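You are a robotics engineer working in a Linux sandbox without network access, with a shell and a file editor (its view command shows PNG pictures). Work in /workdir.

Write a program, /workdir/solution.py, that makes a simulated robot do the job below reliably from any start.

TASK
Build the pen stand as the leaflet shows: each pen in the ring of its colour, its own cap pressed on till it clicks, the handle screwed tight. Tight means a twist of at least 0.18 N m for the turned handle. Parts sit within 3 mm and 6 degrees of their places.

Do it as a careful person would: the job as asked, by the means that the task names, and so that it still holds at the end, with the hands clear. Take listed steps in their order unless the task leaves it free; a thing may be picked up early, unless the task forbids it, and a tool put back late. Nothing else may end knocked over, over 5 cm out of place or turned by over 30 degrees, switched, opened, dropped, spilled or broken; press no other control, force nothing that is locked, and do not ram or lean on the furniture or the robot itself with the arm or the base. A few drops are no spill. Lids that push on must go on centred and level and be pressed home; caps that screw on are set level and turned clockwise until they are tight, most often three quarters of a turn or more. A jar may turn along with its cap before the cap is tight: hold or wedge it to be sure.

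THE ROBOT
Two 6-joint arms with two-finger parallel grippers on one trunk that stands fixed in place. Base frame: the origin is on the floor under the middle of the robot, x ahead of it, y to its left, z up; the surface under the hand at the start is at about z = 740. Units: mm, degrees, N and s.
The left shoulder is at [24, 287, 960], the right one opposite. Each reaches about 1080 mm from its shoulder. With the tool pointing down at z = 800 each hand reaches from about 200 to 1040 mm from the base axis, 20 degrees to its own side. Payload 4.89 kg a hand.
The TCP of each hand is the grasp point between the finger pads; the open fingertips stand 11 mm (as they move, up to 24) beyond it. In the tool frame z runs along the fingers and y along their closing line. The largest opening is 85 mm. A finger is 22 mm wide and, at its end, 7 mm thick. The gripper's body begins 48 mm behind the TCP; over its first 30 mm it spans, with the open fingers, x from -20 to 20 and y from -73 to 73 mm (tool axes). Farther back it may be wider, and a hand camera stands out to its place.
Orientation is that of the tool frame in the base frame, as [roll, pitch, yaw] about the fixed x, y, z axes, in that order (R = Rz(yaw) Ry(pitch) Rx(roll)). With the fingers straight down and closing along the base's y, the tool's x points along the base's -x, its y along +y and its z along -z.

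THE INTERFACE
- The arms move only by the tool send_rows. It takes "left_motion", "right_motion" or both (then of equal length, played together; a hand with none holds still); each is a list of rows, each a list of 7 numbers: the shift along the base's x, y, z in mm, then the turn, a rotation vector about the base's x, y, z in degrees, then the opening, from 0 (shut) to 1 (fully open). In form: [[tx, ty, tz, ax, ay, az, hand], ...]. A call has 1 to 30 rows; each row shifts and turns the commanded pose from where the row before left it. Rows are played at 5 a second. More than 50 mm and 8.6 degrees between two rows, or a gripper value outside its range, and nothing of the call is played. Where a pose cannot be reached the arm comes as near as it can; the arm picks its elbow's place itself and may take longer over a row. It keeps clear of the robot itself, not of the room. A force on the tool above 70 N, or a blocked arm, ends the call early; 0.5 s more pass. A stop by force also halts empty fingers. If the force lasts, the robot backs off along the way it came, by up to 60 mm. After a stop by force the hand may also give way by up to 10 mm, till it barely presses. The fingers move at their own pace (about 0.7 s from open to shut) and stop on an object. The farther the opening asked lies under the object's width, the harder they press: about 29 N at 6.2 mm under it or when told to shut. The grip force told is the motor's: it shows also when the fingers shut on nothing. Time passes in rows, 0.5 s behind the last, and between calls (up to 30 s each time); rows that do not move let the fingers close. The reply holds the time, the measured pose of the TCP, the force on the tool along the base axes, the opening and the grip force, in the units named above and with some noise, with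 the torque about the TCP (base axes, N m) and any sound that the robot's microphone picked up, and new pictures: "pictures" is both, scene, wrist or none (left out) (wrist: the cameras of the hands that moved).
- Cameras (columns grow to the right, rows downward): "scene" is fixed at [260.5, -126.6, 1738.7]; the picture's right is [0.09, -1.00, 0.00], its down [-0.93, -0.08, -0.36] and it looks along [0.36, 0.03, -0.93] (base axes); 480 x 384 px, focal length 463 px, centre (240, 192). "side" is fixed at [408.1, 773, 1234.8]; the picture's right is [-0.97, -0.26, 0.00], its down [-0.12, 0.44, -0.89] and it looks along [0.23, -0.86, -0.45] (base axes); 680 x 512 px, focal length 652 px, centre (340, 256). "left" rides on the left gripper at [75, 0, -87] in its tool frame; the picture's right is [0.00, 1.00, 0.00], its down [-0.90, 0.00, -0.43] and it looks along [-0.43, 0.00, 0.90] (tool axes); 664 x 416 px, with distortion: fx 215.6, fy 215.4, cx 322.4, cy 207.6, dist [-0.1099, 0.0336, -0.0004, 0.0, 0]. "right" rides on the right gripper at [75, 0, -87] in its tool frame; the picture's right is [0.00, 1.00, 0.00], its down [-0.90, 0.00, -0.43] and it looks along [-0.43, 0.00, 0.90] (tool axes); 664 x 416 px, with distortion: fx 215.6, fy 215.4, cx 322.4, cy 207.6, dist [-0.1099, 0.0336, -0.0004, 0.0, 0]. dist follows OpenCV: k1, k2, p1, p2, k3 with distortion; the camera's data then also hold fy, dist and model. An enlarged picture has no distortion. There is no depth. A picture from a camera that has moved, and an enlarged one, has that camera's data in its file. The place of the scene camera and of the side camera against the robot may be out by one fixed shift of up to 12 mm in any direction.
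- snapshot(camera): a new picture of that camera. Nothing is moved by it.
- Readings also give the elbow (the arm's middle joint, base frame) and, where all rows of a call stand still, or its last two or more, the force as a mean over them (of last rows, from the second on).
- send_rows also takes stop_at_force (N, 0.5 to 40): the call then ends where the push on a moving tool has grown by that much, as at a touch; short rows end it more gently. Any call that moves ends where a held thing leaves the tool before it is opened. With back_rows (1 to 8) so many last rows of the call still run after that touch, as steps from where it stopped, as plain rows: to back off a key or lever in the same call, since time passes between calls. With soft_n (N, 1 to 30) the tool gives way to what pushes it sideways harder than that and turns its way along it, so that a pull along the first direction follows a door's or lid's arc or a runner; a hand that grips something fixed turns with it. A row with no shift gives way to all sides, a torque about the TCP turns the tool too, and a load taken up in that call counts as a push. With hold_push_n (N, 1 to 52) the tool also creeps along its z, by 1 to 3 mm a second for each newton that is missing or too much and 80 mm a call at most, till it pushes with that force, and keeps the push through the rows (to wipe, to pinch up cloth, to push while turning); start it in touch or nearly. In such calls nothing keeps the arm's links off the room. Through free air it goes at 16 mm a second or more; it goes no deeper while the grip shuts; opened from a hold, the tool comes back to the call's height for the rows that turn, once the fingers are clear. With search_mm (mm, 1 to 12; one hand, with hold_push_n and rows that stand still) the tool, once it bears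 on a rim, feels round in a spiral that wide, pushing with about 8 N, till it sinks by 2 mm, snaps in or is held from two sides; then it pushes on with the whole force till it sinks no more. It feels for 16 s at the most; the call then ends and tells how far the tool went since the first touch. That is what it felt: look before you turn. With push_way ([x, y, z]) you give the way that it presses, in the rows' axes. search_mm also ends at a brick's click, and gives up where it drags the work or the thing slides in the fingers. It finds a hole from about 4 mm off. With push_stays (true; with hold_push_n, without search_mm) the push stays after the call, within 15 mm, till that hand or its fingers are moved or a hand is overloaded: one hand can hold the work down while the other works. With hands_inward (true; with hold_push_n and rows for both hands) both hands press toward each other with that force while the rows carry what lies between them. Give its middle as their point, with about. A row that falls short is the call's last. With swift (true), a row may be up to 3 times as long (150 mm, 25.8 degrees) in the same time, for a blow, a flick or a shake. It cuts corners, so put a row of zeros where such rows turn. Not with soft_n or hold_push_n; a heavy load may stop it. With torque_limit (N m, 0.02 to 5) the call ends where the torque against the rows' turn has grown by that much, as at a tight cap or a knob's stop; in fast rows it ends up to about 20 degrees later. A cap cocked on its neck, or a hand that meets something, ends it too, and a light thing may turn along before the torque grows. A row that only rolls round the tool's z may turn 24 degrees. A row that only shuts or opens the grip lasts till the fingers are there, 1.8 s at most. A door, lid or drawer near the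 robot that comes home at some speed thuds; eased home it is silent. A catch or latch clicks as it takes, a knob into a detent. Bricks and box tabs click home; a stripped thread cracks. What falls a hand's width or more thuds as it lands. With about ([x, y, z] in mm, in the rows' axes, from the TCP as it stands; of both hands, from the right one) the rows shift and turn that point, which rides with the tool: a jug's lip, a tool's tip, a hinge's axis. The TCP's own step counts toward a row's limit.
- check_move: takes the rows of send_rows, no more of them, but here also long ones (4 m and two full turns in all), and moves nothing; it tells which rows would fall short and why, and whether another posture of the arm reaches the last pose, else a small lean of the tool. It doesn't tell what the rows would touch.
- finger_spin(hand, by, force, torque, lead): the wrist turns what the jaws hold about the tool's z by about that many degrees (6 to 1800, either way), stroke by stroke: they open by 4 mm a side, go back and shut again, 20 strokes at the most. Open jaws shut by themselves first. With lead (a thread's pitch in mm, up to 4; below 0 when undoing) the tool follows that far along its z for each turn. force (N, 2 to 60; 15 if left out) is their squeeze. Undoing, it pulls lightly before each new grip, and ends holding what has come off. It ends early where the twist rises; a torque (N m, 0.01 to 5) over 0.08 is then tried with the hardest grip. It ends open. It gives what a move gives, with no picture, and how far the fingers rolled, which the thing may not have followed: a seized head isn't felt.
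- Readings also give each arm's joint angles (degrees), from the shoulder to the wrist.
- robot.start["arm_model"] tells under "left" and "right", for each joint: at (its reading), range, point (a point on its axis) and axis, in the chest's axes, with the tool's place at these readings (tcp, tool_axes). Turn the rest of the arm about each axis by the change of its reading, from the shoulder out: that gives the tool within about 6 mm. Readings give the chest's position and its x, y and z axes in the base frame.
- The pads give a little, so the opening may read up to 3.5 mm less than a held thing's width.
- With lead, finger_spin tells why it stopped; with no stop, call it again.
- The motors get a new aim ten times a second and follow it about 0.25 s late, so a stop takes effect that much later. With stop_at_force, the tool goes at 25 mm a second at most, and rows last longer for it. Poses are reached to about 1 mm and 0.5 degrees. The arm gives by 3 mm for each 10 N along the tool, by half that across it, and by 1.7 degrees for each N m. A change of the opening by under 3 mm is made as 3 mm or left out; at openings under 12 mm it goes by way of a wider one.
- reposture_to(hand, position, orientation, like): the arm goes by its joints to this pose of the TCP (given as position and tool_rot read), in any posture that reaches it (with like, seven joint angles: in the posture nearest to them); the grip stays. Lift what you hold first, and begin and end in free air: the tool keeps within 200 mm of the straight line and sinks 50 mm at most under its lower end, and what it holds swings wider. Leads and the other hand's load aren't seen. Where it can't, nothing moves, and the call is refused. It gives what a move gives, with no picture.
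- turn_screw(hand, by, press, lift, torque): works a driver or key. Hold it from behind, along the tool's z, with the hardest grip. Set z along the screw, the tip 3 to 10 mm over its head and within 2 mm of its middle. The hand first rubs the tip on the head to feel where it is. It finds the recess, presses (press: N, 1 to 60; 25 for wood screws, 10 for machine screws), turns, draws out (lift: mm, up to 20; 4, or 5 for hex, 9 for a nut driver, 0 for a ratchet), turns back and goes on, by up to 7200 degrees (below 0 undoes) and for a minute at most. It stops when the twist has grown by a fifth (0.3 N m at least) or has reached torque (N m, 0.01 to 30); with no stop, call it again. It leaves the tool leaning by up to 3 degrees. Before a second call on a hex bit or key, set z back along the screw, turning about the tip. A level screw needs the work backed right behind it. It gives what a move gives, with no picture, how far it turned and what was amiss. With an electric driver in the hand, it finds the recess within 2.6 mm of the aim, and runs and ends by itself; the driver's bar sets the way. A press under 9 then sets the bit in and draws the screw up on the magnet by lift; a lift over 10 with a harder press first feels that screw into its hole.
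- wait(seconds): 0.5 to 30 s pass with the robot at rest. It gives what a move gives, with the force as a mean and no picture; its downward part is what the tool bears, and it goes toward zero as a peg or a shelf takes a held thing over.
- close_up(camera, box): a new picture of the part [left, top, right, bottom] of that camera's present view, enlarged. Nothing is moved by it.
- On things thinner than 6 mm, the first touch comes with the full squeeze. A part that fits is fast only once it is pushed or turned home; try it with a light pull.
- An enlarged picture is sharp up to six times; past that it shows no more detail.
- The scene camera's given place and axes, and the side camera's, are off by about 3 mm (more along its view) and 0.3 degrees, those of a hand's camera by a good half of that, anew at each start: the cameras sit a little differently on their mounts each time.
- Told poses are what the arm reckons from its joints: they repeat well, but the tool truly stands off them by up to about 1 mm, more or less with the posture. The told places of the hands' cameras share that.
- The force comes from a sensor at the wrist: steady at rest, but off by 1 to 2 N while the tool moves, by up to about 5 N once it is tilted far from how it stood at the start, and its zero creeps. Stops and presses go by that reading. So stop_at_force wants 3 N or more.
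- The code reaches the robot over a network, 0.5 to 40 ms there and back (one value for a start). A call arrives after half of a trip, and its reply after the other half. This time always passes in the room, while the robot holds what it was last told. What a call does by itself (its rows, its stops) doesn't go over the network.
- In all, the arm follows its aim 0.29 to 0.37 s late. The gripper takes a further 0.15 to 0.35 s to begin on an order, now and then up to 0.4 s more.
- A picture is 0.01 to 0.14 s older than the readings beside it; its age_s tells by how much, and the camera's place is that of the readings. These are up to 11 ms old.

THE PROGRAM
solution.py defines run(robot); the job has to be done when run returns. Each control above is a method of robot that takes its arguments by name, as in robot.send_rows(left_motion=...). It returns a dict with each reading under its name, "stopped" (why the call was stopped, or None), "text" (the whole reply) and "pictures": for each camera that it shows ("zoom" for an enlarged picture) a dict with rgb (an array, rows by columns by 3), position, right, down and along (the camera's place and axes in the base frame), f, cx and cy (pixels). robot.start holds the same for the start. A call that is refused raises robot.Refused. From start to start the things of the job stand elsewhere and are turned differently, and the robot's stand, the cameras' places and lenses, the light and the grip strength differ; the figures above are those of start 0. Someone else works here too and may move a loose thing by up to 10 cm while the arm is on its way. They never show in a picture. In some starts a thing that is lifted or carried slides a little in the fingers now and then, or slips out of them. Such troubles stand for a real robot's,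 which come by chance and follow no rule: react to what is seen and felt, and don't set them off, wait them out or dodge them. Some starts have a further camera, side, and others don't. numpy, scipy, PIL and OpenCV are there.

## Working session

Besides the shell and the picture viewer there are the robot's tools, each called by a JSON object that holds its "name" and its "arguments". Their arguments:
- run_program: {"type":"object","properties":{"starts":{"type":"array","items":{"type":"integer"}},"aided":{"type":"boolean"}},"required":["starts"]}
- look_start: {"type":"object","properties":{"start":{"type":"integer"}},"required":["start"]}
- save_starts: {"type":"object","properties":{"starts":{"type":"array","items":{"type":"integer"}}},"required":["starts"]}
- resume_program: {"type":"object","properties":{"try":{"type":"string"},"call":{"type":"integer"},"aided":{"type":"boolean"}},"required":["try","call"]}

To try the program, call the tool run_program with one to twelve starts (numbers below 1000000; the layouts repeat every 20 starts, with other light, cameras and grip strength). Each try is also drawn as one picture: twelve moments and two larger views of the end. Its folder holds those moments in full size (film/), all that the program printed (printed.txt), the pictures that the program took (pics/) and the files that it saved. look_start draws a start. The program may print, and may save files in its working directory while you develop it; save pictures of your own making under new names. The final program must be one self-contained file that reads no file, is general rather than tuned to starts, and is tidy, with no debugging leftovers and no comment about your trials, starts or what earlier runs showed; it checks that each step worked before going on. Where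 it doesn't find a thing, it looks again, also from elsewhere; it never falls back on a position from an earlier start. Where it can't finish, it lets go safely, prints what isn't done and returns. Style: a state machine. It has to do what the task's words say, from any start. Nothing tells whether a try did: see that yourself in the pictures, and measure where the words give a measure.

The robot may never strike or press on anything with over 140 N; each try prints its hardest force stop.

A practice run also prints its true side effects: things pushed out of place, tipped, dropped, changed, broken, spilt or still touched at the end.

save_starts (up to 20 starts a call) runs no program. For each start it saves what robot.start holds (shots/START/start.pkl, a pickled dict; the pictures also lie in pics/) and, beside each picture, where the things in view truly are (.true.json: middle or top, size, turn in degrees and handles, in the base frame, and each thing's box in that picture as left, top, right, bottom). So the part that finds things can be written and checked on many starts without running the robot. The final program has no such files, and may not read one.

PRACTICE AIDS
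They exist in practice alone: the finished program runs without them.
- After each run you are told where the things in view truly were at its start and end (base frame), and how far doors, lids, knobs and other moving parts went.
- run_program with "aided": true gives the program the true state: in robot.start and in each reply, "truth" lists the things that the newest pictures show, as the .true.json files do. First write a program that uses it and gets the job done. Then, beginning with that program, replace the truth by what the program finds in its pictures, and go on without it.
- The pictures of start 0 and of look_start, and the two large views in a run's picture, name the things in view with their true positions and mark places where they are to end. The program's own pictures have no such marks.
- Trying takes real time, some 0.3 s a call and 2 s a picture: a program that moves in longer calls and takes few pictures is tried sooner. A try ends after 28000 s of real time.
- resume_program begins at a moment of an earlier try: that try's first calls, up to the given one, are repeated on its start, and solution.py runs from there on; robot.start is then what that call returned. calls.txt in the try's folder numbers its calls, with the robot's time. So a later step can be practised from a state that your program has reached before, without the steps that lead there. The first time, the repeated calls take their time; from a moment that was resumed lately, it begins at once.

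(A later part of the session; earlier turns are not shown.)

```bash
cd /workdir; cat src/30_arm.py src/40_stand.py
```

```text
# ------------------------------------------------------------------ the robot

class Arm:
    """One arm: its readings, its kinematics and the rows that take it to a pose."""

    JOINTS = (0, 1, 3, 4, 5, 6)

    def __init__(self, name, readings):
        self.name = name
        self.side = 1.0 if name == "left" else -1.0
        self.readings = readings
        self.eye = Eye()
        self.lens = None  # the camera's last whole picture
        self.seat = None  # the camera's told pose in the tool's axes
        self.model = {k: np.array(v, float) for k, v in readings["arm_model"][name].items()}
        self.opening = float(np.clip(self.width / FULL_WIDTH, 0, 1))
        self.load = None  # the part that it holds, in the tool's axes
        self.walls = []   # for each, a point on it and the direction into it

    def read(self, what):
        return np.array(self.readings[f"{self.name}_{what}"], float)

    @property
    def place(self):
        return self.read("position") + self.eye.offset

    @property
    def axes(self):
        roll, pitch, yaw = self.read("tool_rot")
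        return turn(UP * yaw) @ turn(Y * pitch) @ turn(X * roll)

    @property
    def width(self):
        return float(self.read("grip_width"))

    @property
    def pose(self):
        return self.place, self.axes

    def take(self, part, between_pads=False):
        """Notes that the hand holds a part which is at this pose, or was as the pads shut on it."""
        self.load = part.moved(-self.place @ self.axes, self.axes.T)
        self.load.held = True
        if between_pads:
            self.load.centre[1] = 0
            endways = abs(self.load.axis[1]) > 0.5
            self.load.axis = unit(self.load.axis * ([0, 1, 0] if endways else [1, 0, 1]))

    def held(self):
        return self.load.moved(*self.pose)

    def body(self):
        """Points of the hand and its load, in the tool's axes."""
        if self.load is not None:
            return np.vstack([hand_points(self.width), self.load.skin(23)])
        return np.vstack([hand_points(self.width), hand_points(self.opening * FULL_WIDTH)])

    def view(self, picture):
        view = View(picture, self.eye)
        view.leave_out_hand(*self.pose, self.width)
        return view

    def forward(self, joints):
        """The tool's pose at these joint angles, its derivatives, and the wrist's joints."""
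        model, axes, shift, lines = self.model, np.eye(3), np.zeros(3), []
        for j in self.JOINTS:
            axis, point = axes @ model["axis"][j], axes @ model["point"][j] + shift
            step = turn(axis * (joints[j] - model["at"][j]))
            axes, shift = step @ axes, step @ (shift - point) + point
            lines.append((axis, point))
        tcp = axes @ model["tcp"] + shift
        axis, point = np.array(lines).transpose(1, 0, 2)
        slopes = np.vstack([np.cross(axis, tcp - point).T, axis.T])
        chest = self.readings["chest position"]
        return tcp + chest, axes @ model["tool_axes"].T, slopes, point[3:] + chest

    def room(self, wrist):
        """How far the wrist's joints are from the nearest wall."""
        return min((np.min((point - wrist) @ way) for point, way in self.walls), default=np.inf)

    def follow(self, joints, poses):
        """The joint angles after passing through the poses, or None if one is out of reach."""
        joints, active = joints.copy(), list(self.JOINTS)
        low, high = (self.model["range"][active] + [3, -3]).T
        low[2] += 6
        least = min(WRIST_ROOM, self.room(self.forward(joints)[3]) - 2)
        for place, axes in poses:
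            for _ in range(8):
                now, now_axes, slopes, wrist = self.forward(joints)
                error = np.append(place - now, np.radians(turn_of(axes @ now_axes.T)))
                if length(error[:3]) < 1 and length(error[3:]) < 0.01:
                    break
                step = np.degrees(np.linalg.lstsq(slopes, error, rcond=None)[0])
                joints[active] += step * min(1.0, 20 / (np.abs(step).max() + 1e-9))
            else:
                return None
            if np.any((joints[active] < low) | (joints[active] > high)) or self.room(wrist) < least:
                return None
        return joints

    def way(self, start, goal, joints, step):
        """Poses on a straight line, turning the way round that the wrist allows."""
        (lean, yaw), (goal_lean, goal_yaw) = lean_and_yaw(start[1]), lean_and_yaw(goal[1])
        short = wrap(goal_yaw - yaw)
        for spin in (short, short - np.copysign(360, short)):
            count = int(np.ceil(max(1, length(goal[0] - start[0]) / step,
                                    (length(goal_lean - lean) + abs(spin)) / 8)))
            poses = [(start[0] + (goal[0] - start[0]) * t,
                      turn(lean + (goal_lean - lean) * t) @ downward(yaw + spin * t))
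                     for t in np.arange(1, count + 1) / count]
            reached = self.follow(joints, poses)
            if reached is not None:
                return poses, reached
        raise Trouble(f"the {self.name} arm cannot reach {np.rint(goal[0])}")

    def reaches(self, *stops):
        try:
            self.rows(stops)
        except Trouble:
            return False
        return True

    def rows(self, stops, step=45.0):
        """Rows that lead through the poses, with a pause at each corner."""
        pose, joints, rows = self.pose, self.read("joint angles"), []
        for stop in stops:
            poses, joints = self.way(pose, stop, joints, step)
            rows += self.still(2 if rows else 0)
            for following in poses:
                rows.append(self.row(following[0] - pose[0], turn_of(following[1] @ pose[1].T)))
                pose = following
        return rows

    def row(self, shift=(0, 0, 0), spin=(0, 0, 0)):
        return [*map(float, shift), *map(float, spin), self.opening]

    def still(self, count):
        return [self.row()] * count


class Rig:
    """The robot's controls, with the newest readings."""

    def __init__(self, robot):
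        self.robot = robot
        self.readings = dict(robot.start)
        self.clicked = False  # set when a click is heard
        self.arms = [Arm(name, self.readings) for name in ("left", "right")]

    def other(self, arm):
        return self.arms[1 - self.arms.index(arm)]

    def call(self, control, **arguments):
        try:
            reply = getattr(self.robot, control)(**arguments)
        except self.robot.Refused as refusal:
            raise Trouble(f"{control} was refused: {refusal}") from refusal
        self.readings.update({k: v for k, v in reply.items() if k != "pictures"})
        self.clicked |= "heard: snap" in reply["text"]
        return reply

    def play(self, arm, rows, **options):
        """Plays rows until they end or are stopped. Gives the last reply."""
        for first in range(0, len(rows), 30):
            motion = {f"{arm.name}_motion": rows[first:first + 30]}
            reply = self.call("send_rows", **motion, **options)
            if reply["stopped"]:
                break
        return reply

    def move(self, arm, *stops, step=45.0, **options):
        """Moves through free air, and makes up for what the hand falls short."""
        place, axes = stops[-1]
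        for tolerance in (3.0, 8.0):
            reply = self.play(arm, arm.rows(stops, step) + arm.still(1), **options)
            if reply["stopped"]:
                raise Trouble(f"the {arm.name} arm was stopped: {reply['stopped']}")
            if max(length(arm.place - place), 2 * length(turn_of(arm.axes @ axes.T))) < tolerance:
                return
            stops = stops[-1:]
        raise Trouble(f"the {arm.name} hand did not get to {np.rint(place)}")

    def feel(self, arm, pose, force=5.0, step=2.5):
        """Moves slowly to a pose. Tells whether a touch ended the move."""
        return bool(self.play(arm, arm.rows([pose], step), stop_at_force=force)["stopped"])

    def grip(self, arm, width):
        """Drives the fingers to a width and gives the width that they came to."""
        arm.opening = float(np.clip(width / FULL_WIDTH, 0, 1))
        self.play(arm, arm.still(2))
        return arm.width

    def picture(self, arm):
        """The whole view of a hand's camera."""
        arm.lens = self.call("snapshot", camera=arm.name)["pictures"][arm.name]
        place, axes = arm.read("position"), arm.axes
        told = frame(arm.lens["along"], arm.lens["right"])
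        arm.seat = (arm.lens["position"] - place) @ axes, axes.T @ told
        return arm.view(arm.lens)

    def close_up(self, arm, points):
        """An enlarged picture from a hand's camera that holds these points."""
        if arm.lens is None:
            self.picture(arm)
        right, _, along = (arm.axes @ arm.seat[1]).T
        place = arm.read("position") + arm.axes @ arm.seat[0]
        lens = View(dict(arm.lens, position=place, right=right, along=along), arm.eye)
        pixels = np.clip(lens.project(points), 0, lens.size)
        low, high = pixels.min(0), pixels.max(0)
        share = np.max((high - low) / lens.size)
        if share > 0.75:
            return self.picture(arm)
        half = lens.size * max(share, 1 / 5) / 2
        middle = np.clip((low + high) / 2, half, lens.size - half)
        box = [int(round(v)) for v in (*(middle - half), *(middle + half))]
        return arm.view(self.call("close_up", camera=arm.name, box=box)["pictures"]["zoom"])


# ------------------------------------------------------------------ the base

RINGS_SCORE = 0.55  # from this score on, spot_base has found the base


def level_grid(low, high, step, z):
    xs, ys = np.arange(low[0], high[0], step), np.arange(low[1], high[1], step)
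    return np.stack(np.meshgrid(xs, ys, [z], indexing="ij"), -1)[:, :, 0]


def spot_base(view, z):
    """Seeks seven coloured rings on a circle. Gives the score, the middle and a ring's bearing."""
    step = 2.0
    grid = level_grid((250, -500), (1000, 500), step, z)
    pixels = view.project(grid)
    tint = tint_of(sample(view.rgb, pixels) + 6.0)
    radius = np.hypot(*np.mgrid[-12:13, -12:13]) * step
    ring = np.float32((radius > 9.5) & (radius < 15.5))
    around = np.float32((radius > 18.5) & (radius < 22.5))
    contrast = np.linalg.norm(cv2.filter2D(tint, -1, ring / ring.sum() - around / around.sum()),
                              axis=-1)
    contrast = np.sqrt(np.minimum(contrast, 0.2) / 0.2) * view.shows(pixels)
    best = (0.0, grid[0, 0], 0.0)
    for phase in np.arange(0, RING_STEP, 2.0):
        shifts = np.rint(heading(phase + RING_STEP * np.arange(7)) * RING_CIRCLE / step)
        score = sum(np.roll(contrast, (-int(i), -int(j)), (0, 1)) for i, j, _ in shifts) / 7
        index = np.unravel_index(np.argmax(score), score.shape)
        if score[index] > best[0]:
            best = (float(score[index]), grid[index], float(phase))
    return best


def steps_in(profiles, span):
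    """Where each row falls from 1 to 0, in samples, and how cleanly it does so."""
    total = np.pad(np.cumsum(profiles, 1), ((0, 0), (1, 0)))
    inside = total[:, span:-span] - total[:, :-2 * span]
    outside = total[:, 2 * span:] - total[:, span:-span]
    best, rows = np.argmax(inside - outside, 1), np.arange(len(profiles))
    inside, outside = inside[rows, best], outside[rows, best]
    return best + inside + outside - 0.5, (inside - outside) / span


class Base:
    """The pose of the base: the middle of its top face, and the bearing of ring 0."""

    def __init__(self, centre, phase):
        self.centre = np.array(centre, float)
        self.phase = float(phase)

    def rings(self):
        return self.centre + RING_CIRCLE * heading(self.phase + RING_STEP * np.arange(7))

    def corners(self):
        return self.centre + BASE_RADIUS * heading(np.arange(0, 360, 30))

    def ring_colours(self, view):
        spokes = heading(np.arange(0, 360, 10))
        pixels = view.project(self.rings()[:, None] + 12.7 * spokes)
        return np.median(sample(view.rgb, pixels), axis=1)

    def ring_edges(self, view, covers=()):
        """Points on the rings' rims, as ring numbers and rays in the camera's axes."""
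        spokes, radii = heading(np.arange(0, 360, 8)), np.arange(10.0, 24.1, 0.25)
        numbers, edges = [], []
        for number, middle in enumerate(self.rings()):
            points = middle + spokes[:, None] * radii[:, None]
            pixels = view.project(points)
            free = view.shows(pixels).all(1)
            for part in covers:
                free &= ~part.hides(view, points[:, 8::16], 1.5).any(1)
            if free.sum() < 6:
                continue
            tint = tint_of(sample(view.rgb, pixels[free]))
            ring, wood = np.median(tint[:, 10:18], (0, 1)), np.median(tint[:, 40:46], (0, 1))
            if length(ring - wood) < 0.035:
                continue
            share = np.clip((tint - wood) @ (ring - wood) / length(ring - wood) ** 2, 0, 1)
            index, clean = steps_in(share, 6)
            found = middle + spokes[free] * (radii[0] + 0.25 * index)[:, None]
            edges.extend(found[clean > 0.55])
            numbers.extend([number] * int(np.sum(clean > 0.55)))
        rays = (np.reshape(edges, (-1, 3)) - view.place) @ view.axes
        return np.array(numbers, int), unit(rays)

    def fitted(self, views, covers=(), calibrate=False):
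        """The base as these views show it, or None. Calibrating also corrects their camera."""
        base, eye = self, views[0].eye
        for _ in range(3):
            edges = [base.ring_edges(view, covers) for view in views]

            def misses(p):
                if calibrate:
                    eye.mount = p[5:].copy()
                rings, result = Base(p[:3], p[3]).rings(), []
                for view, (numbers, rays) in zip(views, edges):
                    view.correct()
                    rays = rays @ view.axes.T
                    points = view.place + rays * ((p[2] - view.place[2]) / rays[:, 2:])
                    result.append(np.linalg.norm(points - rings[numbers], axis=1) - p[4])
                return np.concatenate(result)

            def costs(p):
                expected = [(p[2] - self.centre[2]) * (0.3 if calibrate else 30),
                            (p[4] - RING_RADIUS) * 10]
                mount = p[5:] * np.repeat([1.0, 12.0], 3) if calibrate else []
                return np.concatenate([np.tanh(misses(p) / 3) * 3, expected, mount])

            if len({n for numbers, _ in edges for n in numbers}) < 4:
                return None
            guess = np.concatenate([base.centre, [base.phase, RING_RADIUS],
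                                    eye.mount if calibrate else []])
            weights = robust_weights(misses(guess), 0.4, len(costs(guess)))
            best = least_squares(lambda p: costs(p) * weights, guess, method="lm").x
            good = np.abs(misses(best)) < 0.8
            base = Base(best[:3], best[3])
        return base if good.sum() > 50 and good.mean() > 0.7 else None


def robust_weights(misses, least, count):
    """Weights that mute stray misses, padded with ones up to count."""
    limit = max(least, 2.5 * float(np.median(np.abs(misses))))
    return np.pad(1 / np.sqrt(1 + (misses / limit) ** 4), (0, count - len(misses)),
                  constant_values=1.0)
```

```bash
cd /workdir; cat src/45_part.py
```

```text
# ------------------------------------------------------------------ the parts

class Shape:
    """A solid of revolution, made of convex pieces that are lists of (station, radius).

    Stations run from the middle of the part towards its foot, the end that goes down.
    Painted pieces show the part's colour; the others are white or clear.
    """

    def __init__(self, name, painted, plain, seat, entry, grip, hold, width):
        self.name = name
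        self.painted = [np.array(piece, float) for piece in painted]
        self.pieces = self.painted + [np.array(piece, float) for piece in plain]
        self.seat = seat    # level of the middle in the finished stand
        self.entry = entry  # level of the first thing that the foot meets on its way there
        self.hold = hold    # station of the pads' middle in a grip from the side
        self.grip = grip    # station of the fingertips in a grip from the top
        self.width = width  # what the fingers span in that grip
        self.top = min(piece[0, 0] for piece in self.pieces)
        self.foot = max(piece[-1, 0] for piece in self.pieces)
        self.skin = np.vstack([self.surface(piece) for piece in self.pieces])
        ends = np.array([piece[[0, -1], 0] for piece in self.painted if piece[:, 1].max() > 5])
        self.body = ends.min(), ends.max()

    @staticmethod
    def surface(piece, step=0.7):
        corners = np.vstack([[piece[0, 0], 0], piece, [piece[-1, 0], 0]])
        points = []
        for a, b in zip(corners, corners[1:]):
            for station, radius in np.linspace(a, b, int(length(b - a) / step) + 2):
                count = int(2 * np.pi * radius / step) + 1
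                points.append(heading(np.arange(count) * 360 / count) * radius + UP * station)
        return np.vstack(points)

    def radius(self, station):
        """The radius of the painted body at a station."""
        return max(np.interp(station, *piece.T, left=0, right=0) for piece in self.painted)

    def spine(self):
        """Stations along the part, and how deep inside its painted outline each of them lies."""
        if self is PEN:  # a white label may cover the middle of its body
            return np.array([(NIB, 2.5), (NIB + 1, 2.5), (-40, 0), (-21, 6), (-12, 8), (-3, 7),
                             (56, 5), (73, 0)]).T
        first, last = self.body
        stations = list(np.linspace(first + 5, last - 5, 7))
        depths = [min(self.radius(s), s - first, last - s) for s in stations]
        beyond = 1.5 * self.radius(0)
        return np.append(stations, [first - beyond, last + beyond]), np.append(depths, [0, 0])


SLEEVE = Shape("sleeve", [[(-20, 11.8), (20, 11.8)]], [],
               seat=19, entry=ROD_TOP, hold=11, grip=-2, width=23.5)
DISC = Shape("disc", [[(-8, 14), (8, 14)]], [[(8, 66), (13, 66)]],
             seat=52, entry=ROD_TOP, hold=0, grip=4, width=27.3)
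PEN = Shape("pen", [[(-27, 8), (61, 8)], [(-61, 1.2), (-59.5, 2.2), (-55, 2.7)]],
            [[(-55, 3.4), (-41, 6.6), (-27, 6.6)]],
            seat=48, entry=DISC_TOP, hold=12, grip=-7, width=16)
CAP = Shape("cap", [[(-20.2, 7.7), (-19, 8.6), (20.2, 8.6)]], [],
            seat=95.5, entry=NIB_TOP, hold=11, grip=-2, width=17.5)
HANDLE = Shape("handle", [[(-55, 10), (-49, 14), (-31.5, 14), (-24.5, 8)],
                          [(-24.5, 7.9), (29, 7.9)], [(29, 7.9), (41, 11), (55, 11)]], [],
               seat=115, entry=ROD_TOP, hold=0, grip=-29, width=27.3)
NIB = -57.5    # station of the middle of a pen's nib
VOTES = 1.6    # in how many views a standing pen has to show
HOLLOW = 0.26  # an end of a cap that is darker within by more than this is its mouth


class Part:
    """A part of the kit, with what is known of its pose."""

    def __init__(self, shape, colour="brown", centre=None, axis=None):
        self.shape, self.colour = shape, colour
        self.centre, self.axis = centre, axis
        self.mark = None  # for the disc: the direction of one of its holes
        self.held = False
        self.support = np.zeros((1, 2))
        self.misses = []  # places where close views did not show it
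        self.bumps = []   # points of fingertips that met something on their way to it

    def __str__(self):
        return self.shape.name if self.colour == "brown" else f"{self.colour} {self.shape.name}"

    def at(self, centre, axis):
        other = copy.copy(self)
        other.centre, other.axis = np.array(centre, float), unit(axis)
        return other

    def moved(self, shift, rotation):
        """The part after a rotation about the origin and then a shift."""
        other = self.at(rotation @ self.centre + shift, rotation @ self.axis)
        other.mark = None if self.mark is None else rotation @ self.mark
        return other

    def take_pose(self, other):
        self.centre, self.axis, self.mark = other.centre, other.axis, other.mark

    def reversed(self):
        """The part with its painted body in the same place, but the other way round."""
        return self.at(self.station(sum(self.shape.body)), -self.axis)

    def station(self, station):
        return self.centre + self.axis * station

    def credit(self, centres):
        """How far to trust a sign of the part at each place, after the misses there."""
        counts = sum(np.linalg.norm(centres - miss, axis=-1) < 20 for miss in self.misses)
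        return 0.6 ** counts

    def standing(self):
        return self.axis[2] < -0.85

    def skin(self, every=1):
        return self.centre + self.shape.skin[::every] @ np.array([*across(self.axis), self.axis])

    def rims(self, piece, grow=0.0):
        spokes = heading(np.arange(0, 360, 10))[:, :2] @ np.array(across(self.axis))
        stations = piece[:, 0].copy()
        stations[[0, -1]] += [-grow, grow]
        points = self.axis * stations[:, None, None] + spokes * (piece[:, 1, None, None] + grow)
        return self.centre + points.reshape(-1, 3)

    def solid(self):
        """The pieces that cannot be seen through."""
        return self.shape.painted if self.shape is DISC else self.shape.pieces

    def bounds(self, grow):
        return np.vstack([self.rims(piece, grow) for piece in self.solid()])

    def overlaps(self, view, points, grow, pieces=None):
        """Which of the points lie inside the part's outline in a view."""
        pixels = view.project(points)
        inside = np.zeros(pixels.shape[:-1], bool)
        for piece in self.solid() if pieces is None else pieces:
            hull = view.hull(self.rims(piece, grow))
            if len(hull) > 2:
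                sides = np.roll(hull, -1, 0) - hull
                inward = np.column_stack([-sides[:, 1], sides[:, 0]])
                inside |= np.all(pixels @ inward.T >= np.sum(hull * inward, 1), axis=-1)
        return inside

    def hides(self, view, points, grow):
        """Which of the points lie behind the part in a view."""
        spine = self.station(np.linspace(self.shape.top, self.shape.foot, 13)[:, None]) - view.place
        rays = points - view.place
        nearest = spine[np.argmax(rays @ unit(spine).T, axis=-1)]
        behind = np.linalg.norm(rays, axis=-1) > np.linalg.norm(nearest, axis=-1) - 16
        return behind & self.overlaps(view, points, grow)

    def outline(self, view, spacing=1.8):
        """Points of the part on its painted outline, and the outward normals in the picture."""
        points, normals = [], []
        for piece in self.shape.painted:
            rims = self.rims(piece)
            order = cv2.convexHull(np.float32(view.project(rims)), returnPoints=False)[:, 0]
            corners = rims[np.append(order, order[0])]
            sides = np.diff(view.project(corners), axis=0)
            run = np.append(0, np.cumsum(np.linalg.norm(sides, axis=1)))
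            count = np.clip(run[-1] / view.scale(corners[0]) / spacing, 8, 200)
            marks = (np.arange(int(count)) + 0.5) * run[-1] / int(count)
            spots = np.column_stack([np.interp(marks, run, c) for c in corners.T])
            sides = sides[np.clip(np.searchsorted(run, marks) - 1, 0, len(sides) - 1)]
            free = ~self.overlaps(view, spots, 0.8, [p for p in self.solid() if p is not piece])
            points.append(spots[free])
            normals.append(unit(sides[free, ::-1] * [1, -1]))
        return np.vstack(points), np.vstack(normals)

    def edges(self, view, reach, covers):
        """Outline points, their normals, pixels per mm, and how far out the real edge lies."""
        points, normals = self.outline(view)
        free = view.shows(view.project(points))
        stations = (points - self.centre) @ self.axis
        for end, station in ((-1, self.shape.painted[0][0, 0]), (1, self.shape.foot)):
            # An end face that is seen at a low angle mirrors the table, or lies in deep shade.
            facing = unit(view.place - self.station(station)) @ self.axis * end
            if 0 < facing < (0.75 if self.held else 0.5):
                free &= np.abs(stations - station) > 1.5
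        if self.shape is PEN and self.standing() and not self.held:
            free &= stations < self.shape.foot - 30
        for cover in covers:
            blocks = cover.overlaps if cover.colour == self.colour else cover.hides
            free &= ~blocks(view, points, 1.0)
        points, normals, stations = points[free], normals[free], stations[free]
        scale = view.scale(points)
        pixel = 4 / view.scale(self.centre)
        span = int(np.clip(2.5 * pixel, 5, 14))
        offsets = np.arange(-4 * reach - span - 4, 4 * reach + span + 5) / 4
        rays = (normals * scale[:, None])[:, None] * offsets[:, None]
        rgb = sample(view.smooth, view.project(points)[:, None] + rays)
        index, clean = steps_in(likeness(balanced_tones(rgb, view.eye.gains), self.colour), span)

        # Sheen pales the rim of a round part, so its true edge may lie beyond its colour.
        gap = int(np.clip(pixel, 1, 6))
        rgb = np.log(np.pad(rgb, ((0, 0), (gap, gap), (0, 0)), "edge") + 12)
        change = rgb[:, 2 * gap:] - rgb[:, :-2 * gap]
        change = np.linalg.norm(change - 0.5 * change.mean(-1, keepdims=True), axis=-1)
        beyond = np.arange(len(offsets)) - index[:, None]
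        window = np.exp(-(beyond / np.where(beyond < 0, 3 + pixel, 10 + pixel)) ** 4)
        found = clean > 0.4
        if self.shape is PEN:
            # Where sheen or the label takes all colour from a side, any sharp edge nearby will do.
            side = (stations > PEN.painted[0][0, 0] + 1) & (stations < PEN.foot - 1)
            window[~found] = np.exp(-(offsets / reach) ** 2)
            found |= side & (np.max(change * window, axis=1) > 0.1)
        change *= window
        change = np.maximum(change - 0.8 * change.max(1, keepdims=True), 0) + 1e-9
        change *= np.abs(np.arange(len(offsets)) - np.argmax(change, 1)[:, None]) <= 2 * gap
        return points, normals, scale, np.where(found, change @ offsets / change.sum(1), np.nan)

    def fitted(self, views, play=(10, 10, 10), tilt=(20, 20), axes=None, covers=()):
        """The part as the views show it, starting from its present pose.

        play and tilt tell how far it may have shifted along and turned about the axes
        given. The result's support tells for each view how many outline points met an
        edge, and of how many.
        """
        axes = np.eye(3) if axes is None else axes
        first = frame(self.axis, axes[:, 0] if abs(axes[:, 0] @ self.axis) < 0.8 else axes[:, 2])
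        pivots = first[:, :2].T
        spread = np.concatenate([play, tilt, [0.25], np.repeat([v.doubt for v in views], 2)])
        state, part = np.zeros(len(spread)), self
        for reach in (7, 5, 3, 2, 2):
            slopes, misses, shares = [], [], []
            for number, view in enumerate(views):
                points, normals, scale, out = part.edges(view, reach, covers)
                moves = [np.tile(a, (len(points), 1)) for a in axes.T]
                moves += [np.cross(np.radians(p), points - part.centre) for p in pivots]
                block = np.zeros((len(points), len(state)))
                for column, move in enumerate(moves):
                    drift = view.project(points + move) - view.project(points)
                    block[:, column] = np.sum(drift * normals, 1) / scale
                block[:, 5] = 1
                block[:, 6 + 2 * number:8 + 2 * number] = normals
                noise = 0.35 + 0.7 / scale
                miss = out - block[:, 5:] @ state[5:]
                shares.append((np.sum(np.abs(miss) < 1.5 * noise), len(miss)))
                limit = np.maximum(1.5 * noise, 0.6 * (reach - 2))
                weight = np.nan_to_num(1 / noise / np.sqrt(1 + (miss / limit) ** 4))
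                slopes.append(block * weight[:, None])
                misses.append(np.nan_to_num(miss) * weight)
            state += np.linalg.lstsq(np.vstack([*slopes, np.diag(1 / spread)]),
                                     np.concatenate([*misses, -state / spread]), rcond=None)[0]
            part = self.at(self.centre + axes @ state[:3], turn(state[3:5] @ pivots) @ self.axis)
        part.support = np.array(shares)
        return part

    def quality(self):
        """The share of the outline that the views bear out."""
        met, sought = self.support.sum(0)
        return met / max(sought, 20 * len(self.support) ** 0.5)

    def hollowness(self, views, end):
        """How much darker an end face is within than at its rim, or None if no view shows it."""
        ratios = []
        for view in views:
            if unit(view.place - self.station(end * self.shape.foot)) @ self.axis * end < 0.2:
                continue
            part = self.fitted([view], (0.5, 0.5, 0.5), (1, 1))
            face = part.station(end * self.shape.foot)
            near, side, _ = frame(part.axis, view.place - face).T

            def light(radius, bearings):
                spots = face + radius * heading(bearings)[:, :2] @ np.array([side, near])
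                return np.log(np.median(sample(view.smooth, view.project(spots)), axis=0) + 8)

            if part.quality() > 0.5:
                within = light(4.0, np.arange(0, 360, 15))
                ratios.append(min(np.max(light(7.3, b + np.arange(-20, 21, 5)) - within)
                                  for b in (0, 180)))
        return float(np.mean(ratios)) if ratios else None

    def tip_sign(self, views):
        """How plainly the views show a pen's white cone and its nib: from -1 for no to 1."""
        signs = []
        for view in views:
            aside = unit(np.cross(self.axis, view.place - self.centre)) * [[0], [11], [-11]]
            pixels = view.project(self.station(np.arange(-42, -31, 2)[:, None, None]) + aside)
            nib = view.project(self.station(NIB + np.arange(-3, 4)[:, None]))
            if view.shows(pixels).all():
                cone, *beside = np.median(sample(view.smooth, pixels), axis=0) + 8
                white = balanced_tones(cone, view.eye.gains)[1] < 0.09
                contrast = np.linalg.norm(np.log(cone / beside), axis=1).min()
                signs.append(2 * white * min(contrast / 0.3, 1) - 1)
            if view.shows(nib).all():
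                signs.append(2 * sample(view.mask(self.colour), nib).max() - 1)
        return float(np.mean(signs)) if signs else -0.2

    def hole_mark(self, views):
        """The direction of one of the disc's holes, and how clear that answer is."""
        first, second, _ = frame(-self.axis, X).T
        phases = np.arange(100) * RING_STEP / 100
        plane = np.array([first, second])
        holes = heading(phases[:, None] + RING_STEP * np.arange(7))[..., :2] @ plane * RING_CIRCLE
        spokes = heading(np.arange(0, 360, 15))[:, :2] @ plane
        score = np.zeros(len(phases))
        for view in views:
            middles = self.station(10.5) + holes[:, :, None]
            within, around = (np.log(sample(view.smooth, view.project(middles + r * spokes)) + 12)
                              for r in (7.0, 10.5))
            contrast = np.linalg.norm(np.median(around - within, axis=2), axis=-1)
            seen = view.shows(view.project(middles[:, :, 0]))
            score += np.sum(np.minimum(contrast, 0.12) * seen, axis=1)
        score -= np.median(score)
        offsets = wrap(phases - phases[np.argmax(score)], RING_STEP)
        weights = np.maximum(score - 0.5 * score.max(), 0) * (np.abs(offsets) < 8) + 1e-9
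        phase = phases[np.argmax(score)] + np.average(offsets, weights=weights)
        rival = max(score[np.abs(offsets) > 10].max(), 0.02)
        return heading(phase)[:2] @ plane, float(score.max() / rival)

    def orient(self, views):
        """Finds a disc's holes, a cap's mouth or a pen's tip. Tells whether that is sure."""
        if self.shape is DISC:
            self.mark, clarity = self.hole_mark(views)
            return clarity > 4
        if self.shape is CAP:
            sign = sum(end * np.clip(hollow - HOLLOW, -0.2, 0.2) for end in (1, -1)
                       if (hollow := self.hollowness(views, end)) is not None)
            if sign < 0:
                self.axis = -self.axis
            return abs(sign) > 0.08
        if self.shape is PEN and not self.standing():
            sign = self.tip_sign(views) - self.reversed().tip_sign(views)
            if sign < 0:
                self.take_pose(self.reversed())
            return abs(sign) > 0.5
        return True


def depth_map(view, colour, blanks):
    """The least and the most pixels from the edge of the colour's patches, negative outside.

    Where the view is blocked or blanked out, the map holds NaN.
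    """
    known = view.without(blanks)
    mask = np.uint8(view.mask(colour) > 0.45) * known
    mask = cv2.morphologyEx(mask, cv2.MORPH_CLOSE, np.ones((3, 3), np.uint8))
    for contour in cv2.findContours(mask, cv2.RETR_EXTERNAL, cv2.CHAIN_APPROX_SIMPLE)[0]:
        if colour == "brown" and cv2.contourArea(contour) < 1500:
            cv2.drawContours(mask, [contour], 0, 1, -1)
    least, most, outside = (np.minimum(cv2.distanceTransform(image, cv2.DIST_L2, 5), 200)
                            for image in (mask, mask | (1 - known), 1 - mask))
    depth = np.dstack([least - outside, most - outside])
    depth[known == 0] = np.nan
    return depth


def likely_poses(part, views, blanks, relief, ways):
    """Rough poses at which the part would cover patches of its colour, the likeliest first.

    Each comes with its match, from 0 to 1, and with the views that show it best.
    """
    maps = [depth_map(view, part.colour, blanks) for view in views]
    seeds, levels = [np.zeros((0, 3))], relief.heights.min() + np.arange(8, 98, 4)
    for view, depth in zip(views, maps):
        depth = np.nan_to_num(depth[..., 0])
        pixels = np.argwhere((depth > 1.5) & (depth >= cv2.dilate(depth, np.ones((3, 3))) - 0.6))
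        pixels = pixels[np.unique(pixels // 3 @ [1000, 1], return_index=True)[1], ::-1]
        if len(pixels):
            points = view.on_level(pixels, levels[:, None, None])
            seeds.append(points[relief.spans(points) & (relief.gaps(points) > 3)
                                & (relief.gaps(points, 8.0) < part.shape.foot + 6)])
    seeds = np.vstack(seeds)
    seeds = seeds[np.unique(np.rint(seeds / 3) @ [1e6, 1e3, 1], return_index=True)[1]]

    def matches(middles, offsets, depths):
        """How well the points lie as deep in the colour as they should: by view, and in all."""
        fits, weights = [], []
        for view, depth in zip(views, maps):
            scale = view.scale(middles)
            least, most = np.moveaxis(sample(depth, view.project(middles + offsets)), -1, 0)
            gap = np.maximum(0.7 * (least / scale - depths), (depths - most / scale) * (depths > 0))
            weight = np.minimum(scale, 1.0) * np.isfinite(gap)
            fit = (depths > 0) - np.clip(np.nan_to_num(gap) / 9, 0, 1)
            fits.append(np.sum(weight * fit, -1))
            weights.append(np.sum(weight * (depths > 0), -1))
        return np.array(fits), np.sum(fits, 0) / (np.sum(weights, 0) + 1.2 * np.sum(depths > 0))

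    _, match = matches(seeds[:, None], 0, np.array([part.shape.radius(0)]))
    chosen = []
    while len(chosen) < 250 and len(match) and match.max() > 0.15:
        near = np.flatnonzero(np.linalg.norm(seeds - seeds[np.argmax(match)], axis=1) < 20)
        chosen += [i for i in near[np.argsort(-match[near])[:25]] if match[i] > 0.15]
        match[near] = 0
    if not chosen:
        return
    seeds = seeds[chosen]
    stations, depths = part.shape.spine()
    fits, match = matches(seeds[:, None, None], ways[:, None] * stations[:, None], depths)
    while match.max() > 0.2:
        seed, way = np.unravel_index(np.argmax(match), match.shape)
        order = np.argsort(-fits[:, seed, way])[:4]
        yield (match[seed, way], part.at(seeds[seed], ways[way]),
               [views[i] for i in order if fits[i, seed, way] > 0.5])
        near = np.linalg.norm(seeds - seeds[seed], axis=1) < 14
        match[np.ix_(near, ways @ ways[way] > 0.7)] = 0


def nib_rays(view, colour, z):
    """Rays to the patches of a colour that would have the size of a nib at a level."""
    mask = np.uint8(view.mask(colour) > 0.5) * view.open
    _, _, stats, middles = cv2.connectedComponentsWithStats(mask)
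    stats, middles = stats[1:], middles[1:]
    if not len(middles):
        return np.zeros((0, 3))
    areas = stats[:, cv2.CC_STAT_AREA] / view.scale(view.on_level(middles, z)) ** 2
    solid = sample(view.mask(colour), middles) > 0.6
    return view.rays(middles)[(areas > 5) & (areas < 70) & solid]


def find_nib(views, colour, near, reach):
    """The middle of a nib within reach of a point, if two views agree on one."""
    rays = [nib_rays(view, colour, near[2]) for view in views]
    places = np.vstack([np.tile(view.place, (len(r), 1)) for view, r in zip(views, rays)])
    numbers, rays = np.repeat(np.arange(len(views)), [len(r) for r in rays]), np.vstack(rays)
    squares = np.eye(3) - rays[:, :, None] * rays[:, None]
    feet = np.einsum("nij,nj->ni", squares, places)
    first, second = np.nonzero(np.triu((rays @ rays.T < 0.95) & (numbers[:, None] != numbers)))
    points = np.linalg.solve(squares[first] + squares[second],
                             (feet[first] + feet[second])[..., None])[..., 0]
    points = points[np.all(np.abs(points - near) < reach, axis=1)]
    misses = np.linalg.norm(np.einsum("nij,pj->pni", squares, points) - feet, axis=-1)
    if not len(points):
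        return None
    met = misses[np.argmax(np.sum(np.maximum(1 - (misses / 2.5) ** 2, 0), axis=1))] < 2.5
    if len(set(numbers[met])) < 2:
        return None
    return np.linalg.solve(squares[met].sum(0), feet[met].sum(0))
```

```bash
cd /workdir; cat src/50_scene.py
```

```text
# ------------------------------------------------------------------ the work place

def placed(points, pose):
    """Points of a thing that stands at pose = (x, y, z, yaw). The pose may be an array of them."""
    pose = np.asarray(pose, float)[..., None, :]
    ahead = heading(pose[..., 3])
    points = np.asarray(points, float)
    return (pose[..., :3] + points[:, :1] * ahead + points[:, 1:2] * np.cross(UP, ahead)
            + points[:, 2:] * UP)


def corners(half_x, half_y, z=0.0):
    return np.array([(-half_x, -half_y, z), (half_x, -half_y, z),
                     (half_x, half_y, z), (-half_x, half_y, z)], float)


def sides_of(half_x, half_y):
    """The right, far, left and near side of a rectangle."""
    box = corners(half_x, half_y)
    return list(zip(box, np.roll(box, -1, 0), (-Y, X, Y, -X)))


def fit_sides(views, images, sides, guess, spans, coarse, thick=False):
    """Finds the pose at which images are brighter inside a thing's sides than outside.

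    Each side is (start, end, outward) in the thing's own axes; that of a thick thing counts
    only where its face is not seen. Gives the pose and the contrast of each side.
    """
    pose, spans = np.array(guess, float), np.array(spans, float)
    for step in coarse / 2.0 ** np.arange(int(np.log2(coarse / 0.7)) + 1):
        steps = np.array([step, step, 1.0, step / 5])
        counts = np.ceil(spans / steps)
        ranges = [np.arange(-n, n + 1) * s for n, s in zip(counts, steps)]
        poses = pose + np.array(list(itertools.product(*ranges)))
        contrasts = []
        for start, end, outward in sides:
            line, inset = np.linspace(start, end, 14)[1:-1], max(step, 1.5) * np.array(outward)
            inner, outer = placed(line - inset, poses), placed(line + inset, poses)
            total, count = 0.0, 4.0
            for view, image in zip(views, images):
                within, beyond = view.project(inner), view.project(outer)
                change = sample(image, within) - sample(image, beyond)
                seen = view.shows(within) & view.shows(beyond)
                if thick:
                    seen &= np.sum((view.place - outer) * unit(outer - inner), -1) < 25
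                total, count = total + np.where(seen, change, 0).sum(1), count + seen.sum(1)
            contrasts.append(total / count)
        best = np.argmax(np.sum(np.sqrt(np.maximum(contrasts, 0)), axis=0))
        pose, spans = poses[best], steps * 1.4 * (spans > 0)
    return pose, np.array(contrasts)[:, best]


class Relief:
    """The height of the highest thing over each cell of a grid."""

    def __init__(self, points, border, step, level):
        points = np.reshape(points, (-1, 3))[:, :2]
        self.low, self.step = points.min(0) - border, step
        size = np.ceil((points.max(0) + border - self.low) / step).astype(int) + 1
        self.heights = np.full(size, level, np.float32)
        self.grown = {}

    def cells(self, points):
        return np.rint((points[..., :2] - self.low) / self.step).astype(int)

    def spans(self, points):
        cells = self.cells(points)
        return np.all((cells >= 0) & (cells < self.heights.shape), axis=-1)

    def add_block(self, outline):
        mask = np.zeros(self.heights.shape, np.uint8)
        cv2.fillConvexPoly(mask, np.int32(self.cells(outline)[:, ::-1]), 1)
        np.maximum(self.heights, outline[0, 2], out=self.heights, where=mask > 0)

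    def add_post(self, top, radius):
        self.add_block(top + radius * heading(np.arange(0, 360, 10)))

    def add_points(self, points):
        points = points[self.spans(points)]
        np.maximum.at(self.heights, tuple(self.cells(points).T), np.float32(points[:, 2]))

    def add_leaflet(self, pose):
        x, y = np.indices(self.heights.shape) * self.step + (self.low - pose[:2])[:, None, None]
        ahead = heading(pose[3])
        behind, aside = x * ahead[0] + y * ahead[1] + 3, y * ahead[0] - x * ahead[1]
        rise = np.clip(behind / np.tan(np.radians(LEAFLET_LEAN)), 0, LEAFLET_HEIGHT)
        rise *= np.abs(aside) < LEAFLET_WIDTH / 2 + 4
        self.heights = np.maximum(self.heights, np.float32(pose[2] + rise))

    def gaps(self, points, margin=0.0):
        """How far points are above everything within the margin around them."""
        if margin not in self.grown:
            reach = margin / self.step
            disc = np.hypot(*np.mgrid[-int(reach):int(reach) + 1, -int(reach):int(reach) + 1])
            self.grown[margin] = cv2.dilate(self.heights, np.uint8(disc <= reach + 0.3))
        cells = np.clip(self.cells(points), 0, np.array(self.heights.shape) - 1)
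        return points[..., 2] - self.grown[margin][cells[..., 0], cells[..., 1]]

    def clearance(self, points):
        """How much room there is about points whose lowest may keep just above the ground."""
        room, rise = 0.0, 0.3 * (points[:, 2] - points[:, 2].min())
        for margin in (1.0, 2.0, 3.5, 5.5, 9.0):
            if np.any(self.gaps(points, margin) < 1.4 + np.minimum(rise, margin)):
                break
            room = margin
        return room


class Scene:
    """What is known of the table and of the base, the tray, the leaflet and the parts on it."""

    def __init__(self, base):
        self.base = base
        self.ring_names = []
        self.table = None
        self.tray = None
        self.leaflet = None
        self.steps = [[Part(SLEEVE)], [Part(DISC)], [Part(PEN, c) for c in COLOURS],
                      [Part(CAP, c) for c in COLOURS], [Part(HANDLE)]]
        self.parts = [part for step in self.steps for part in step]
        self.done = []
        self.seated = set()  # the parts that were let go on their seats

    def level(self, level):
        return self.base.centre[2] + level

    def home(self, part):
        """The part as it sits in the finished stand."""
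        spot = self.base.centre
        if part.colour != "brown":
            spot = self.base.rings()[self.ring_names.index(part.colour)]
        return part.at(spot + UP * part.shape.seat, -UP)

    def sits_at_home(self, part):
        """Whether a part is known to sit on its place, if perhaps not yet fast."""
        off = part.centre - self.home(part).centre
        return part.standing() and length(off[:2]) < 9 and -4 < off[2] < 6

    def others(self, *parts):
        """The parts that are known to stand or lie somewhere, but for these."""
        return [p for p in self.parts if p.centre is not None and not p.held and p not in parts]

    def loose(self):
        return [p for p in self.parts if p not in self.done]

    def due(self):
        """The loose parts of the leaflet's first step that is not finished."""
        steps = ([p for p in step if p not in self.done] for step in self.steps)
        return next(filter(None, steps), [])

    def build_in(self, part):
        part.take_pose(self.home(part))
        self.done.append(part)
        self.seated.add(part)

    def move_base(self, base):
        """Takes a new pose for the base and for what is built on it."""
        rotation = turn(UP * (base.phase - self.base.phase))
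        for part in self.done:
            part.take_pose(part.moved(base.centre - rotation @ self.base.centre, rotation))
        self.base = base

    def track_base(self, views, covers):
        """Measures the base anew, and ties the views to it. Tells whether any shows it."""
        fits = [(view, self.base.fitted([view], self.done + covers)) for view in views]
        fits = [(view, base) for view, base in fits if base is not None]
        if fits:
            self.move_base(fits[0][1])
        for view, base in fits:
            view.place = view.place + self.base.centre - base.centre
        return bool(fits)

    def stand_shows(self, views):
        """Whether colours show where the stand has them: on a cap, a pen or a ring."""
        count = 0
        for colour, ring in zip(self.ring_names, self.base.rings()):
            tops = [p for p in self.done if p.colour == colour]
            points = ring + 12.7 * heading(np.arange(0, 360, 45))
            if tops:
                points = tops[-1].station(np.arange(-15, 0, 3)[:, None])
            count += any(np.mean(sample(view.mask(colour), view.project(points))) > 0.4
                         for view in views)
        return count >= 2

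    def seek_base(self, views):
        """Looks for the base anywhere; the colours give its turn. Tells whether it was moved."""
        for view in views:
            score, centre, phase = spot_base(view, self.level(0))
            base = Base(centre, phase).fitted([view]) if score > RINGS_SCORE else None
            if base is None:
                continue
            names, _ = name_rings(base.ring_colours(view))
            steps = [(names.index(name) - n) % 7 for n, name in enumerate(self.ring_names)]
            base.phase += RING_STEP * steps[0]
            if len(set(steps)) == 1 and np.abs(base.rings() - self.base.rings()).max() > 4:
                self.move_base(base)
                return True
        return False

    def racks(self):
        return [placed(corners(depth, width, height) + [x, y, 0], self.tray)
                for x, y, depth, width, height in TRAY_RACKS]

    def relief(self, points, border, step, parts):
        """The relief around some points, with the fixed things and the given parts."""
        relief = Relief(points, border, step, self.level(TABLE_LEVEL))
        if self.tray is not None:
            for outline in [placed(corners(*TRAY_HALF), self.tray), *self.racks()]:
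                relief.add_block(outline)
            for x, y, radius, height in TRAY_PEGS:
                relief.add_post(placed([(x, y, height)], self.tray)[0], radius)
        if self.leaflet is not None:
            relief.add_leaflet(self.leaflet)
        relief.add_post(self.base.centre, BASE_RADIUS + 1)
        relief.add_post(self.base.centre + UP * ROD_TOP, 3.5)
        for part in parts:
            relief.add_points(part.skin())
        return relief

    def walls(self):
        """Walls may rise at the table's far edge and sides, or else just beyond the work place."""
        pose, (depth, width) = self.table, TABLE_HALF
        if pose is None:
            pose, (depth, width) = [*self.base.centre, 0], np.add(WORK_HALF, 40)
        ways = heading(pose[3] + np.array([0, 90, -90]))
        return list(zip(pose[:3] + ways * np.array([[depth], [width], [width]]), ways))

    def find_table(self, views):
        tints = [tint_of(view.smooth / view.eye.gains) for view in views]
        images = [np.clip((tint[..., 1] - tint[..., 0]) * 20, -0.5, 0.5) for tint in tints]
        guess = [*self.base.centre[:2], self.level(TABLE_LEVEL), 0]
        pose, contrasts = fit_sides(views, images, sides_of(*TABLE_HALF)[:3], guess,
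                                    (140, 140, 0, 10), 20)
        self.table = pose if np.all(contrasts > 0.02) else None

    def find_tray(self, views):
        images = [view.mask("wood") for view in views]
        guess = [*self.base.centre[:2], self.level(TRAY_LEVEL), 0]
        pose, contrasts = fit_sides(views, images, sides_of(*TRAY_HALF), guess,
                                    (140, 110, 0, 14), 14, True)
        self.tray = pose if np.sum(contrasts > 0.15) >= 3 else None

    def find_leaflet(self, views):
        left, right = np.array([(5, side * LEAFLET_WIDTH / 2, 10) for side in (1, -1)])
        rise = np.array([np.tan(np.radians(LEAFLET_LEAN)), 0, 1]) * 90
        sides = [(right, left, -X), (left, left + rise, Y), (right, right + rise, -Y)]
        images = [np.log(view.smooth[..., 2] + 10) for view in views]
        pose = [*self.base.centre[:2] + [260, 0], self.level(TABLE_LEVEL), 0]
        pose, _ = fit_sides(views, images, sides[:1], pose, (150, 0, 0, 14), 5)
        pose, contrasts = fit_sides(views, images, sides, pose, (5, 230, 0, 1), 5)
        self.leaflet = pose if contrasts[0] > 0.05 else None

    def lookalikes(self, part):
        """Outlines of known things that may show the same colour as a part."""
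        things = [p.bounds(2.0) for p in self.others(part)
                  if part.colour in (p.colour, "brown") or p.shape is CAP]
        if self.leaflet is not None:
            for y in np.linspace(-0.4, 0.4, 5) * LEAFLET_WIDTH:
                for low, high in ((0, 90), (90, 180), (180, LEAFLET_HEIGHT)):
                    strip = [(0.54 * z, y + dy, z) for z in (low, high) for dy in (-44, 44)]
                    things.append(placed(strip, self.leaflet))
        spokes = heading(np.arange(0, 360, 20))
        if part.colour != "brown":
            return things + [self.home(part).centre - UP * part.shape.seat + 19 * spokes]
        things += [ring + 13 * spokes for ring in self.base.rings()]
        if self.tray is not None:
            things += [np.vstack([rack, rack * [1, 1, 0] + UP * self.tray[2]])
                       for rack in self.racks()]
        return things

    def rests(self, part, there):
        """Whether a part that is there would have something under it."""
        skin = there.skin(5)
        gaps = self.relief(there.centre, 90, 2.0, self.others(part)).gaps(skin, 4.0)
        return gaps.min() < 8 and skin[:, 2].min() > self.level(TABLE_LEVEL) - 12

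    def covers(self, part, there):
        """The things that may hide a part that is there, or be mistaken for its edge."""
        return [p for p in self.others(part) if length(p.centre - there.centre) < 170
                and (p.standing() or p.colour == part.colour)]

    def seek(self, part, views):
        """Looks for the part anywhere in the views. Tells whether it was found."""
        level = heading(np.arange(0, 360, 10))
        flat, steep = (unit([way + UP * rise for way in level for rise in rises])
                       for rises in ((0, 0.35, -0.35), (0.8, -0.8, 2, -2, -5)))
        groups = [[-UP]] if part.shape is DISC else [[-UP, UP, *flat], steep]
        tilt = (1, 1) if part.shape is DISC else (10, 10)
        relief = self.relief(self.base.centre + corners(*WORK_HALF), 0, 4.0,
                             [p for p in self.done if p.shape is DISC])
        best, score = None, 0.13
        for ways in groups:
            guesses = likely_poses(part, views, self.lookalikes(part), relief, np.array(ways))
            for match, guess, showing in itertools.islice(guesses, 6):
                if match < score:
                    break
                if len(showing) > 1:
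                    found = guess.fitted(showing, tilt=tilt, covers=self.covers(part, guess))
                    match *= found.quality() * part.credit(found.centre)
                    if part.shape is PEN:
                        found.orient(showing)
                        match *= 0.75 + found.tip_sign(showing) / 4
                    if part.shape is DISC:
                        match *= min(0.5 + found.hole_mark(showing)[1] / 10, 1)
                    if match > score and self.rests(part, found):
                        best, score = found, match
            if score > 0.35:
                break
        if best is not None:
            part.take_pose(best)
        return best is not None

    @staticmethod
    def votes(pen, centres, views, blanks=()):
        """In about how many views a pen's colour shows over each place where it might stand."""
        points = centres[:, None] - UP * np.array([NIB, NIB + 1, -24, -16, -6])[:, None]
        shares = [sample(view.mask(pen.colour) * view.without(blanks), view.project(points))
                  for view in views]
        return np.sqrt(np.mean(shares, axis=-1)).sum(0) * pen.credit(centres)

    def find_in_racks(self, pens, views):
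        """Tells by the colours over the racks' sockets which pen stands in which."""
        centres = placed([(x, y, PEN.foot) for x, y in TRAY_SOCKETS], self.tray)
        votes = np.reshape([self.votes(pen, centres, views) for pen in pens], (-1, len(centres)))
        for row, column in zip(*linear_sum_assignment(np.maximum(votes, VOTES), maximize=True)):
            if votes[row, column] > VOTES:
                pens[row].centre, pens[row].axis = centres[column], -UP

    def find_standing(self, pen, views):
        """Looks for a pen that stands on its foot anywhere, in the stand too."""
        low, high = (self.base.centre[:2] + side * np.array(WORK_HALF) for side in (-1, 1))
        feet = level_grid(low, high, 4.0, 0.0).reshape(-1, 3)
        relief = self.relief(feet, 0, 4.0, [p for p in self.done if p.shape is DISC])
        feet[:, 2] = -relief.gaps(feet)
        feet = np.vstack([feet[feet[:, 2] < self.level(DISC_TOP + 3)],
                          self.base.rings(), self.base.rings() + UP * (PEN.seat - PEN.foot)])
        votes = self.votes(pen, feet + UP * PEN.foot, views, self.lookalikes(pen))
        if votes.max() > VOTES:
            pen.centre, pen.axis = feet[np.argmax(votes)] + UP * PEN.foot, -UP

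    def update(self, views):
        """Finds all that is not yet built in, from the start. Gives the parts that it missed."""
        if self.table is None:
            self.find_table(views)
        if self.tray is None:
            self.find_tray(views)
        if self.leaflet is None:
            self.find_leaflet(views)
        for part in self.loose():
            part.centre = None
        if self.tray is not None:
            self.find_in_racks([p for p in self.loose() if p.shape is PEN], views)
        for part in self.due():
            if part.shape is CAP and self.in_place(part, views, 0.55):
                part.take_pose(self.home(part))
        for shape in (CAP, PEN, HANDLE, DISC, SLEEVE):
            for part in self.loose():
                if part.shape is shape and part.centre is None:
                    if not self.seek(part, views) and shape is PEN:
                        self.find_standing(part, views)
        missed = [part for part in self.parts if part.centre is None]
        for part in self.seated.intersection(missed):
            part.take_pose(self.home(part))
        return missed

    def settled(self, part):
        """The part as it would rest on the ground, if it all but lies or stands flat on it."""
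        ground = part.centre[2] - self.relief(part.centre, 10, 1.0, []).gaps(part.centre, 2.0)
        if abs(part.axis[2]) > (0.998 if part.shape is DISC else 0.99):
            height, axis = part.shape.foot, part.axis * UP
        elif abs(part.axis[2]) < 0.16:
            radii = [piece[:, 1].max() for piece in part.shape.painted if piece[:, 1].max() > 5]
            height, axis = (radii[0] + radii[-1]) / 2, part.axis * [1, 1, 0]
        else:
            return None
        if abs(part.centre[2] - ground - height) > 4:
            return None
        return part.at([*part.centre[:2], ground + height], axis)

    def refit(self, part, views):
        """Corrects the pose of a loose part by close views. Tells whether they show it."""
        if part.shape is PEN and part.standing():
            nib = find_nib(views, part.colour, part.station(NIB), (16, 16, 16))
            if nib is not None:
                # In the stand it may lean, but it passes through a hole of the disc.
                ways = unit(self.base.rings() + UP * DISC_TOP - nib)
                part.axis = ways[np.argmin(ways[:, 2])] if ways[:, 2].min() < -0.94 else -UP
                part.centre = nib - part.axis * NIB
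            return nib is not None
        if part.shape is PEN:
            part.orient(views)
        covers = self.covers(part, part)
        guesses = [part, part.reversed()] if part.shape is HANDLE else [part]
        found = max((guess.fitted(views, tilt=(15, 15), covers=covers) for guess in guesses),
                    key=Part.quality)
        if found.quality() < 0.5:
            return False
        flat = self.settled(found)
        if flat is not None:
            found = flat.fitted(views, (5, 5, 0.01), (0.01, 0.01 if flat.axis[2] else 10),
                                covers=covers)
        part.take_pose(found)
        return True

    def study(self, part, views):
        """Measures a part and its neighbours in close views. Tells whether they show the part."""
        if not (self.refit(part, views) or self.seek(part, views) and self.refit(part, views)):
            return False
        for other in self.others(part, *self.done):
            if sum(view.shows(view.project(other.bounds(0))).all() for view in views) > 1:
                self.refit(other, views)
        return True

    def shift_of(self, part, view):
        """How far a last view shows a part to be off its known place; None if it is gone."""
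        if part.shape is PEN and part.standing():
            nib = part.station(NIB)
            rays = nib_rays(view, part.colour, nib[2])
            shifts = view.place + rays * (nib[2] - view.place[2]) / rays[:, 2:] - nib
            shift = min(shifts, key=length, default=None)
        else:
            covers = [p for p in self.covers(part, part) if str(p) != str(part)]
            found = part.fitted([view], (1.5, 1.5, 0.01), (1, 1), covers=covers)
            shift = found.centre - part.centre if found.quality() > 0.4 else None
        return shift if shift is not None and length(shift) < 4 else None

    def in_place(self, part, views, quality=0.4):
        """Whether the views show a part at its place in the stand."""
        home = self.home(part)
        if part.shape is PEN:
            return find_nib(views, part.colour, home.station(NIB), (6, 6, 4)) is not None
        covers = [p for p in self.done if p is not part and p.shape is not SLEEVE]
        found = home.fitted(views, (6, 6, 6), (1, 1), covers=covers)
        off = found.centre - home.centre
        return found.quality() > quality and length(off[:2]) < 9 and abs(off[2]) < 3.5
```

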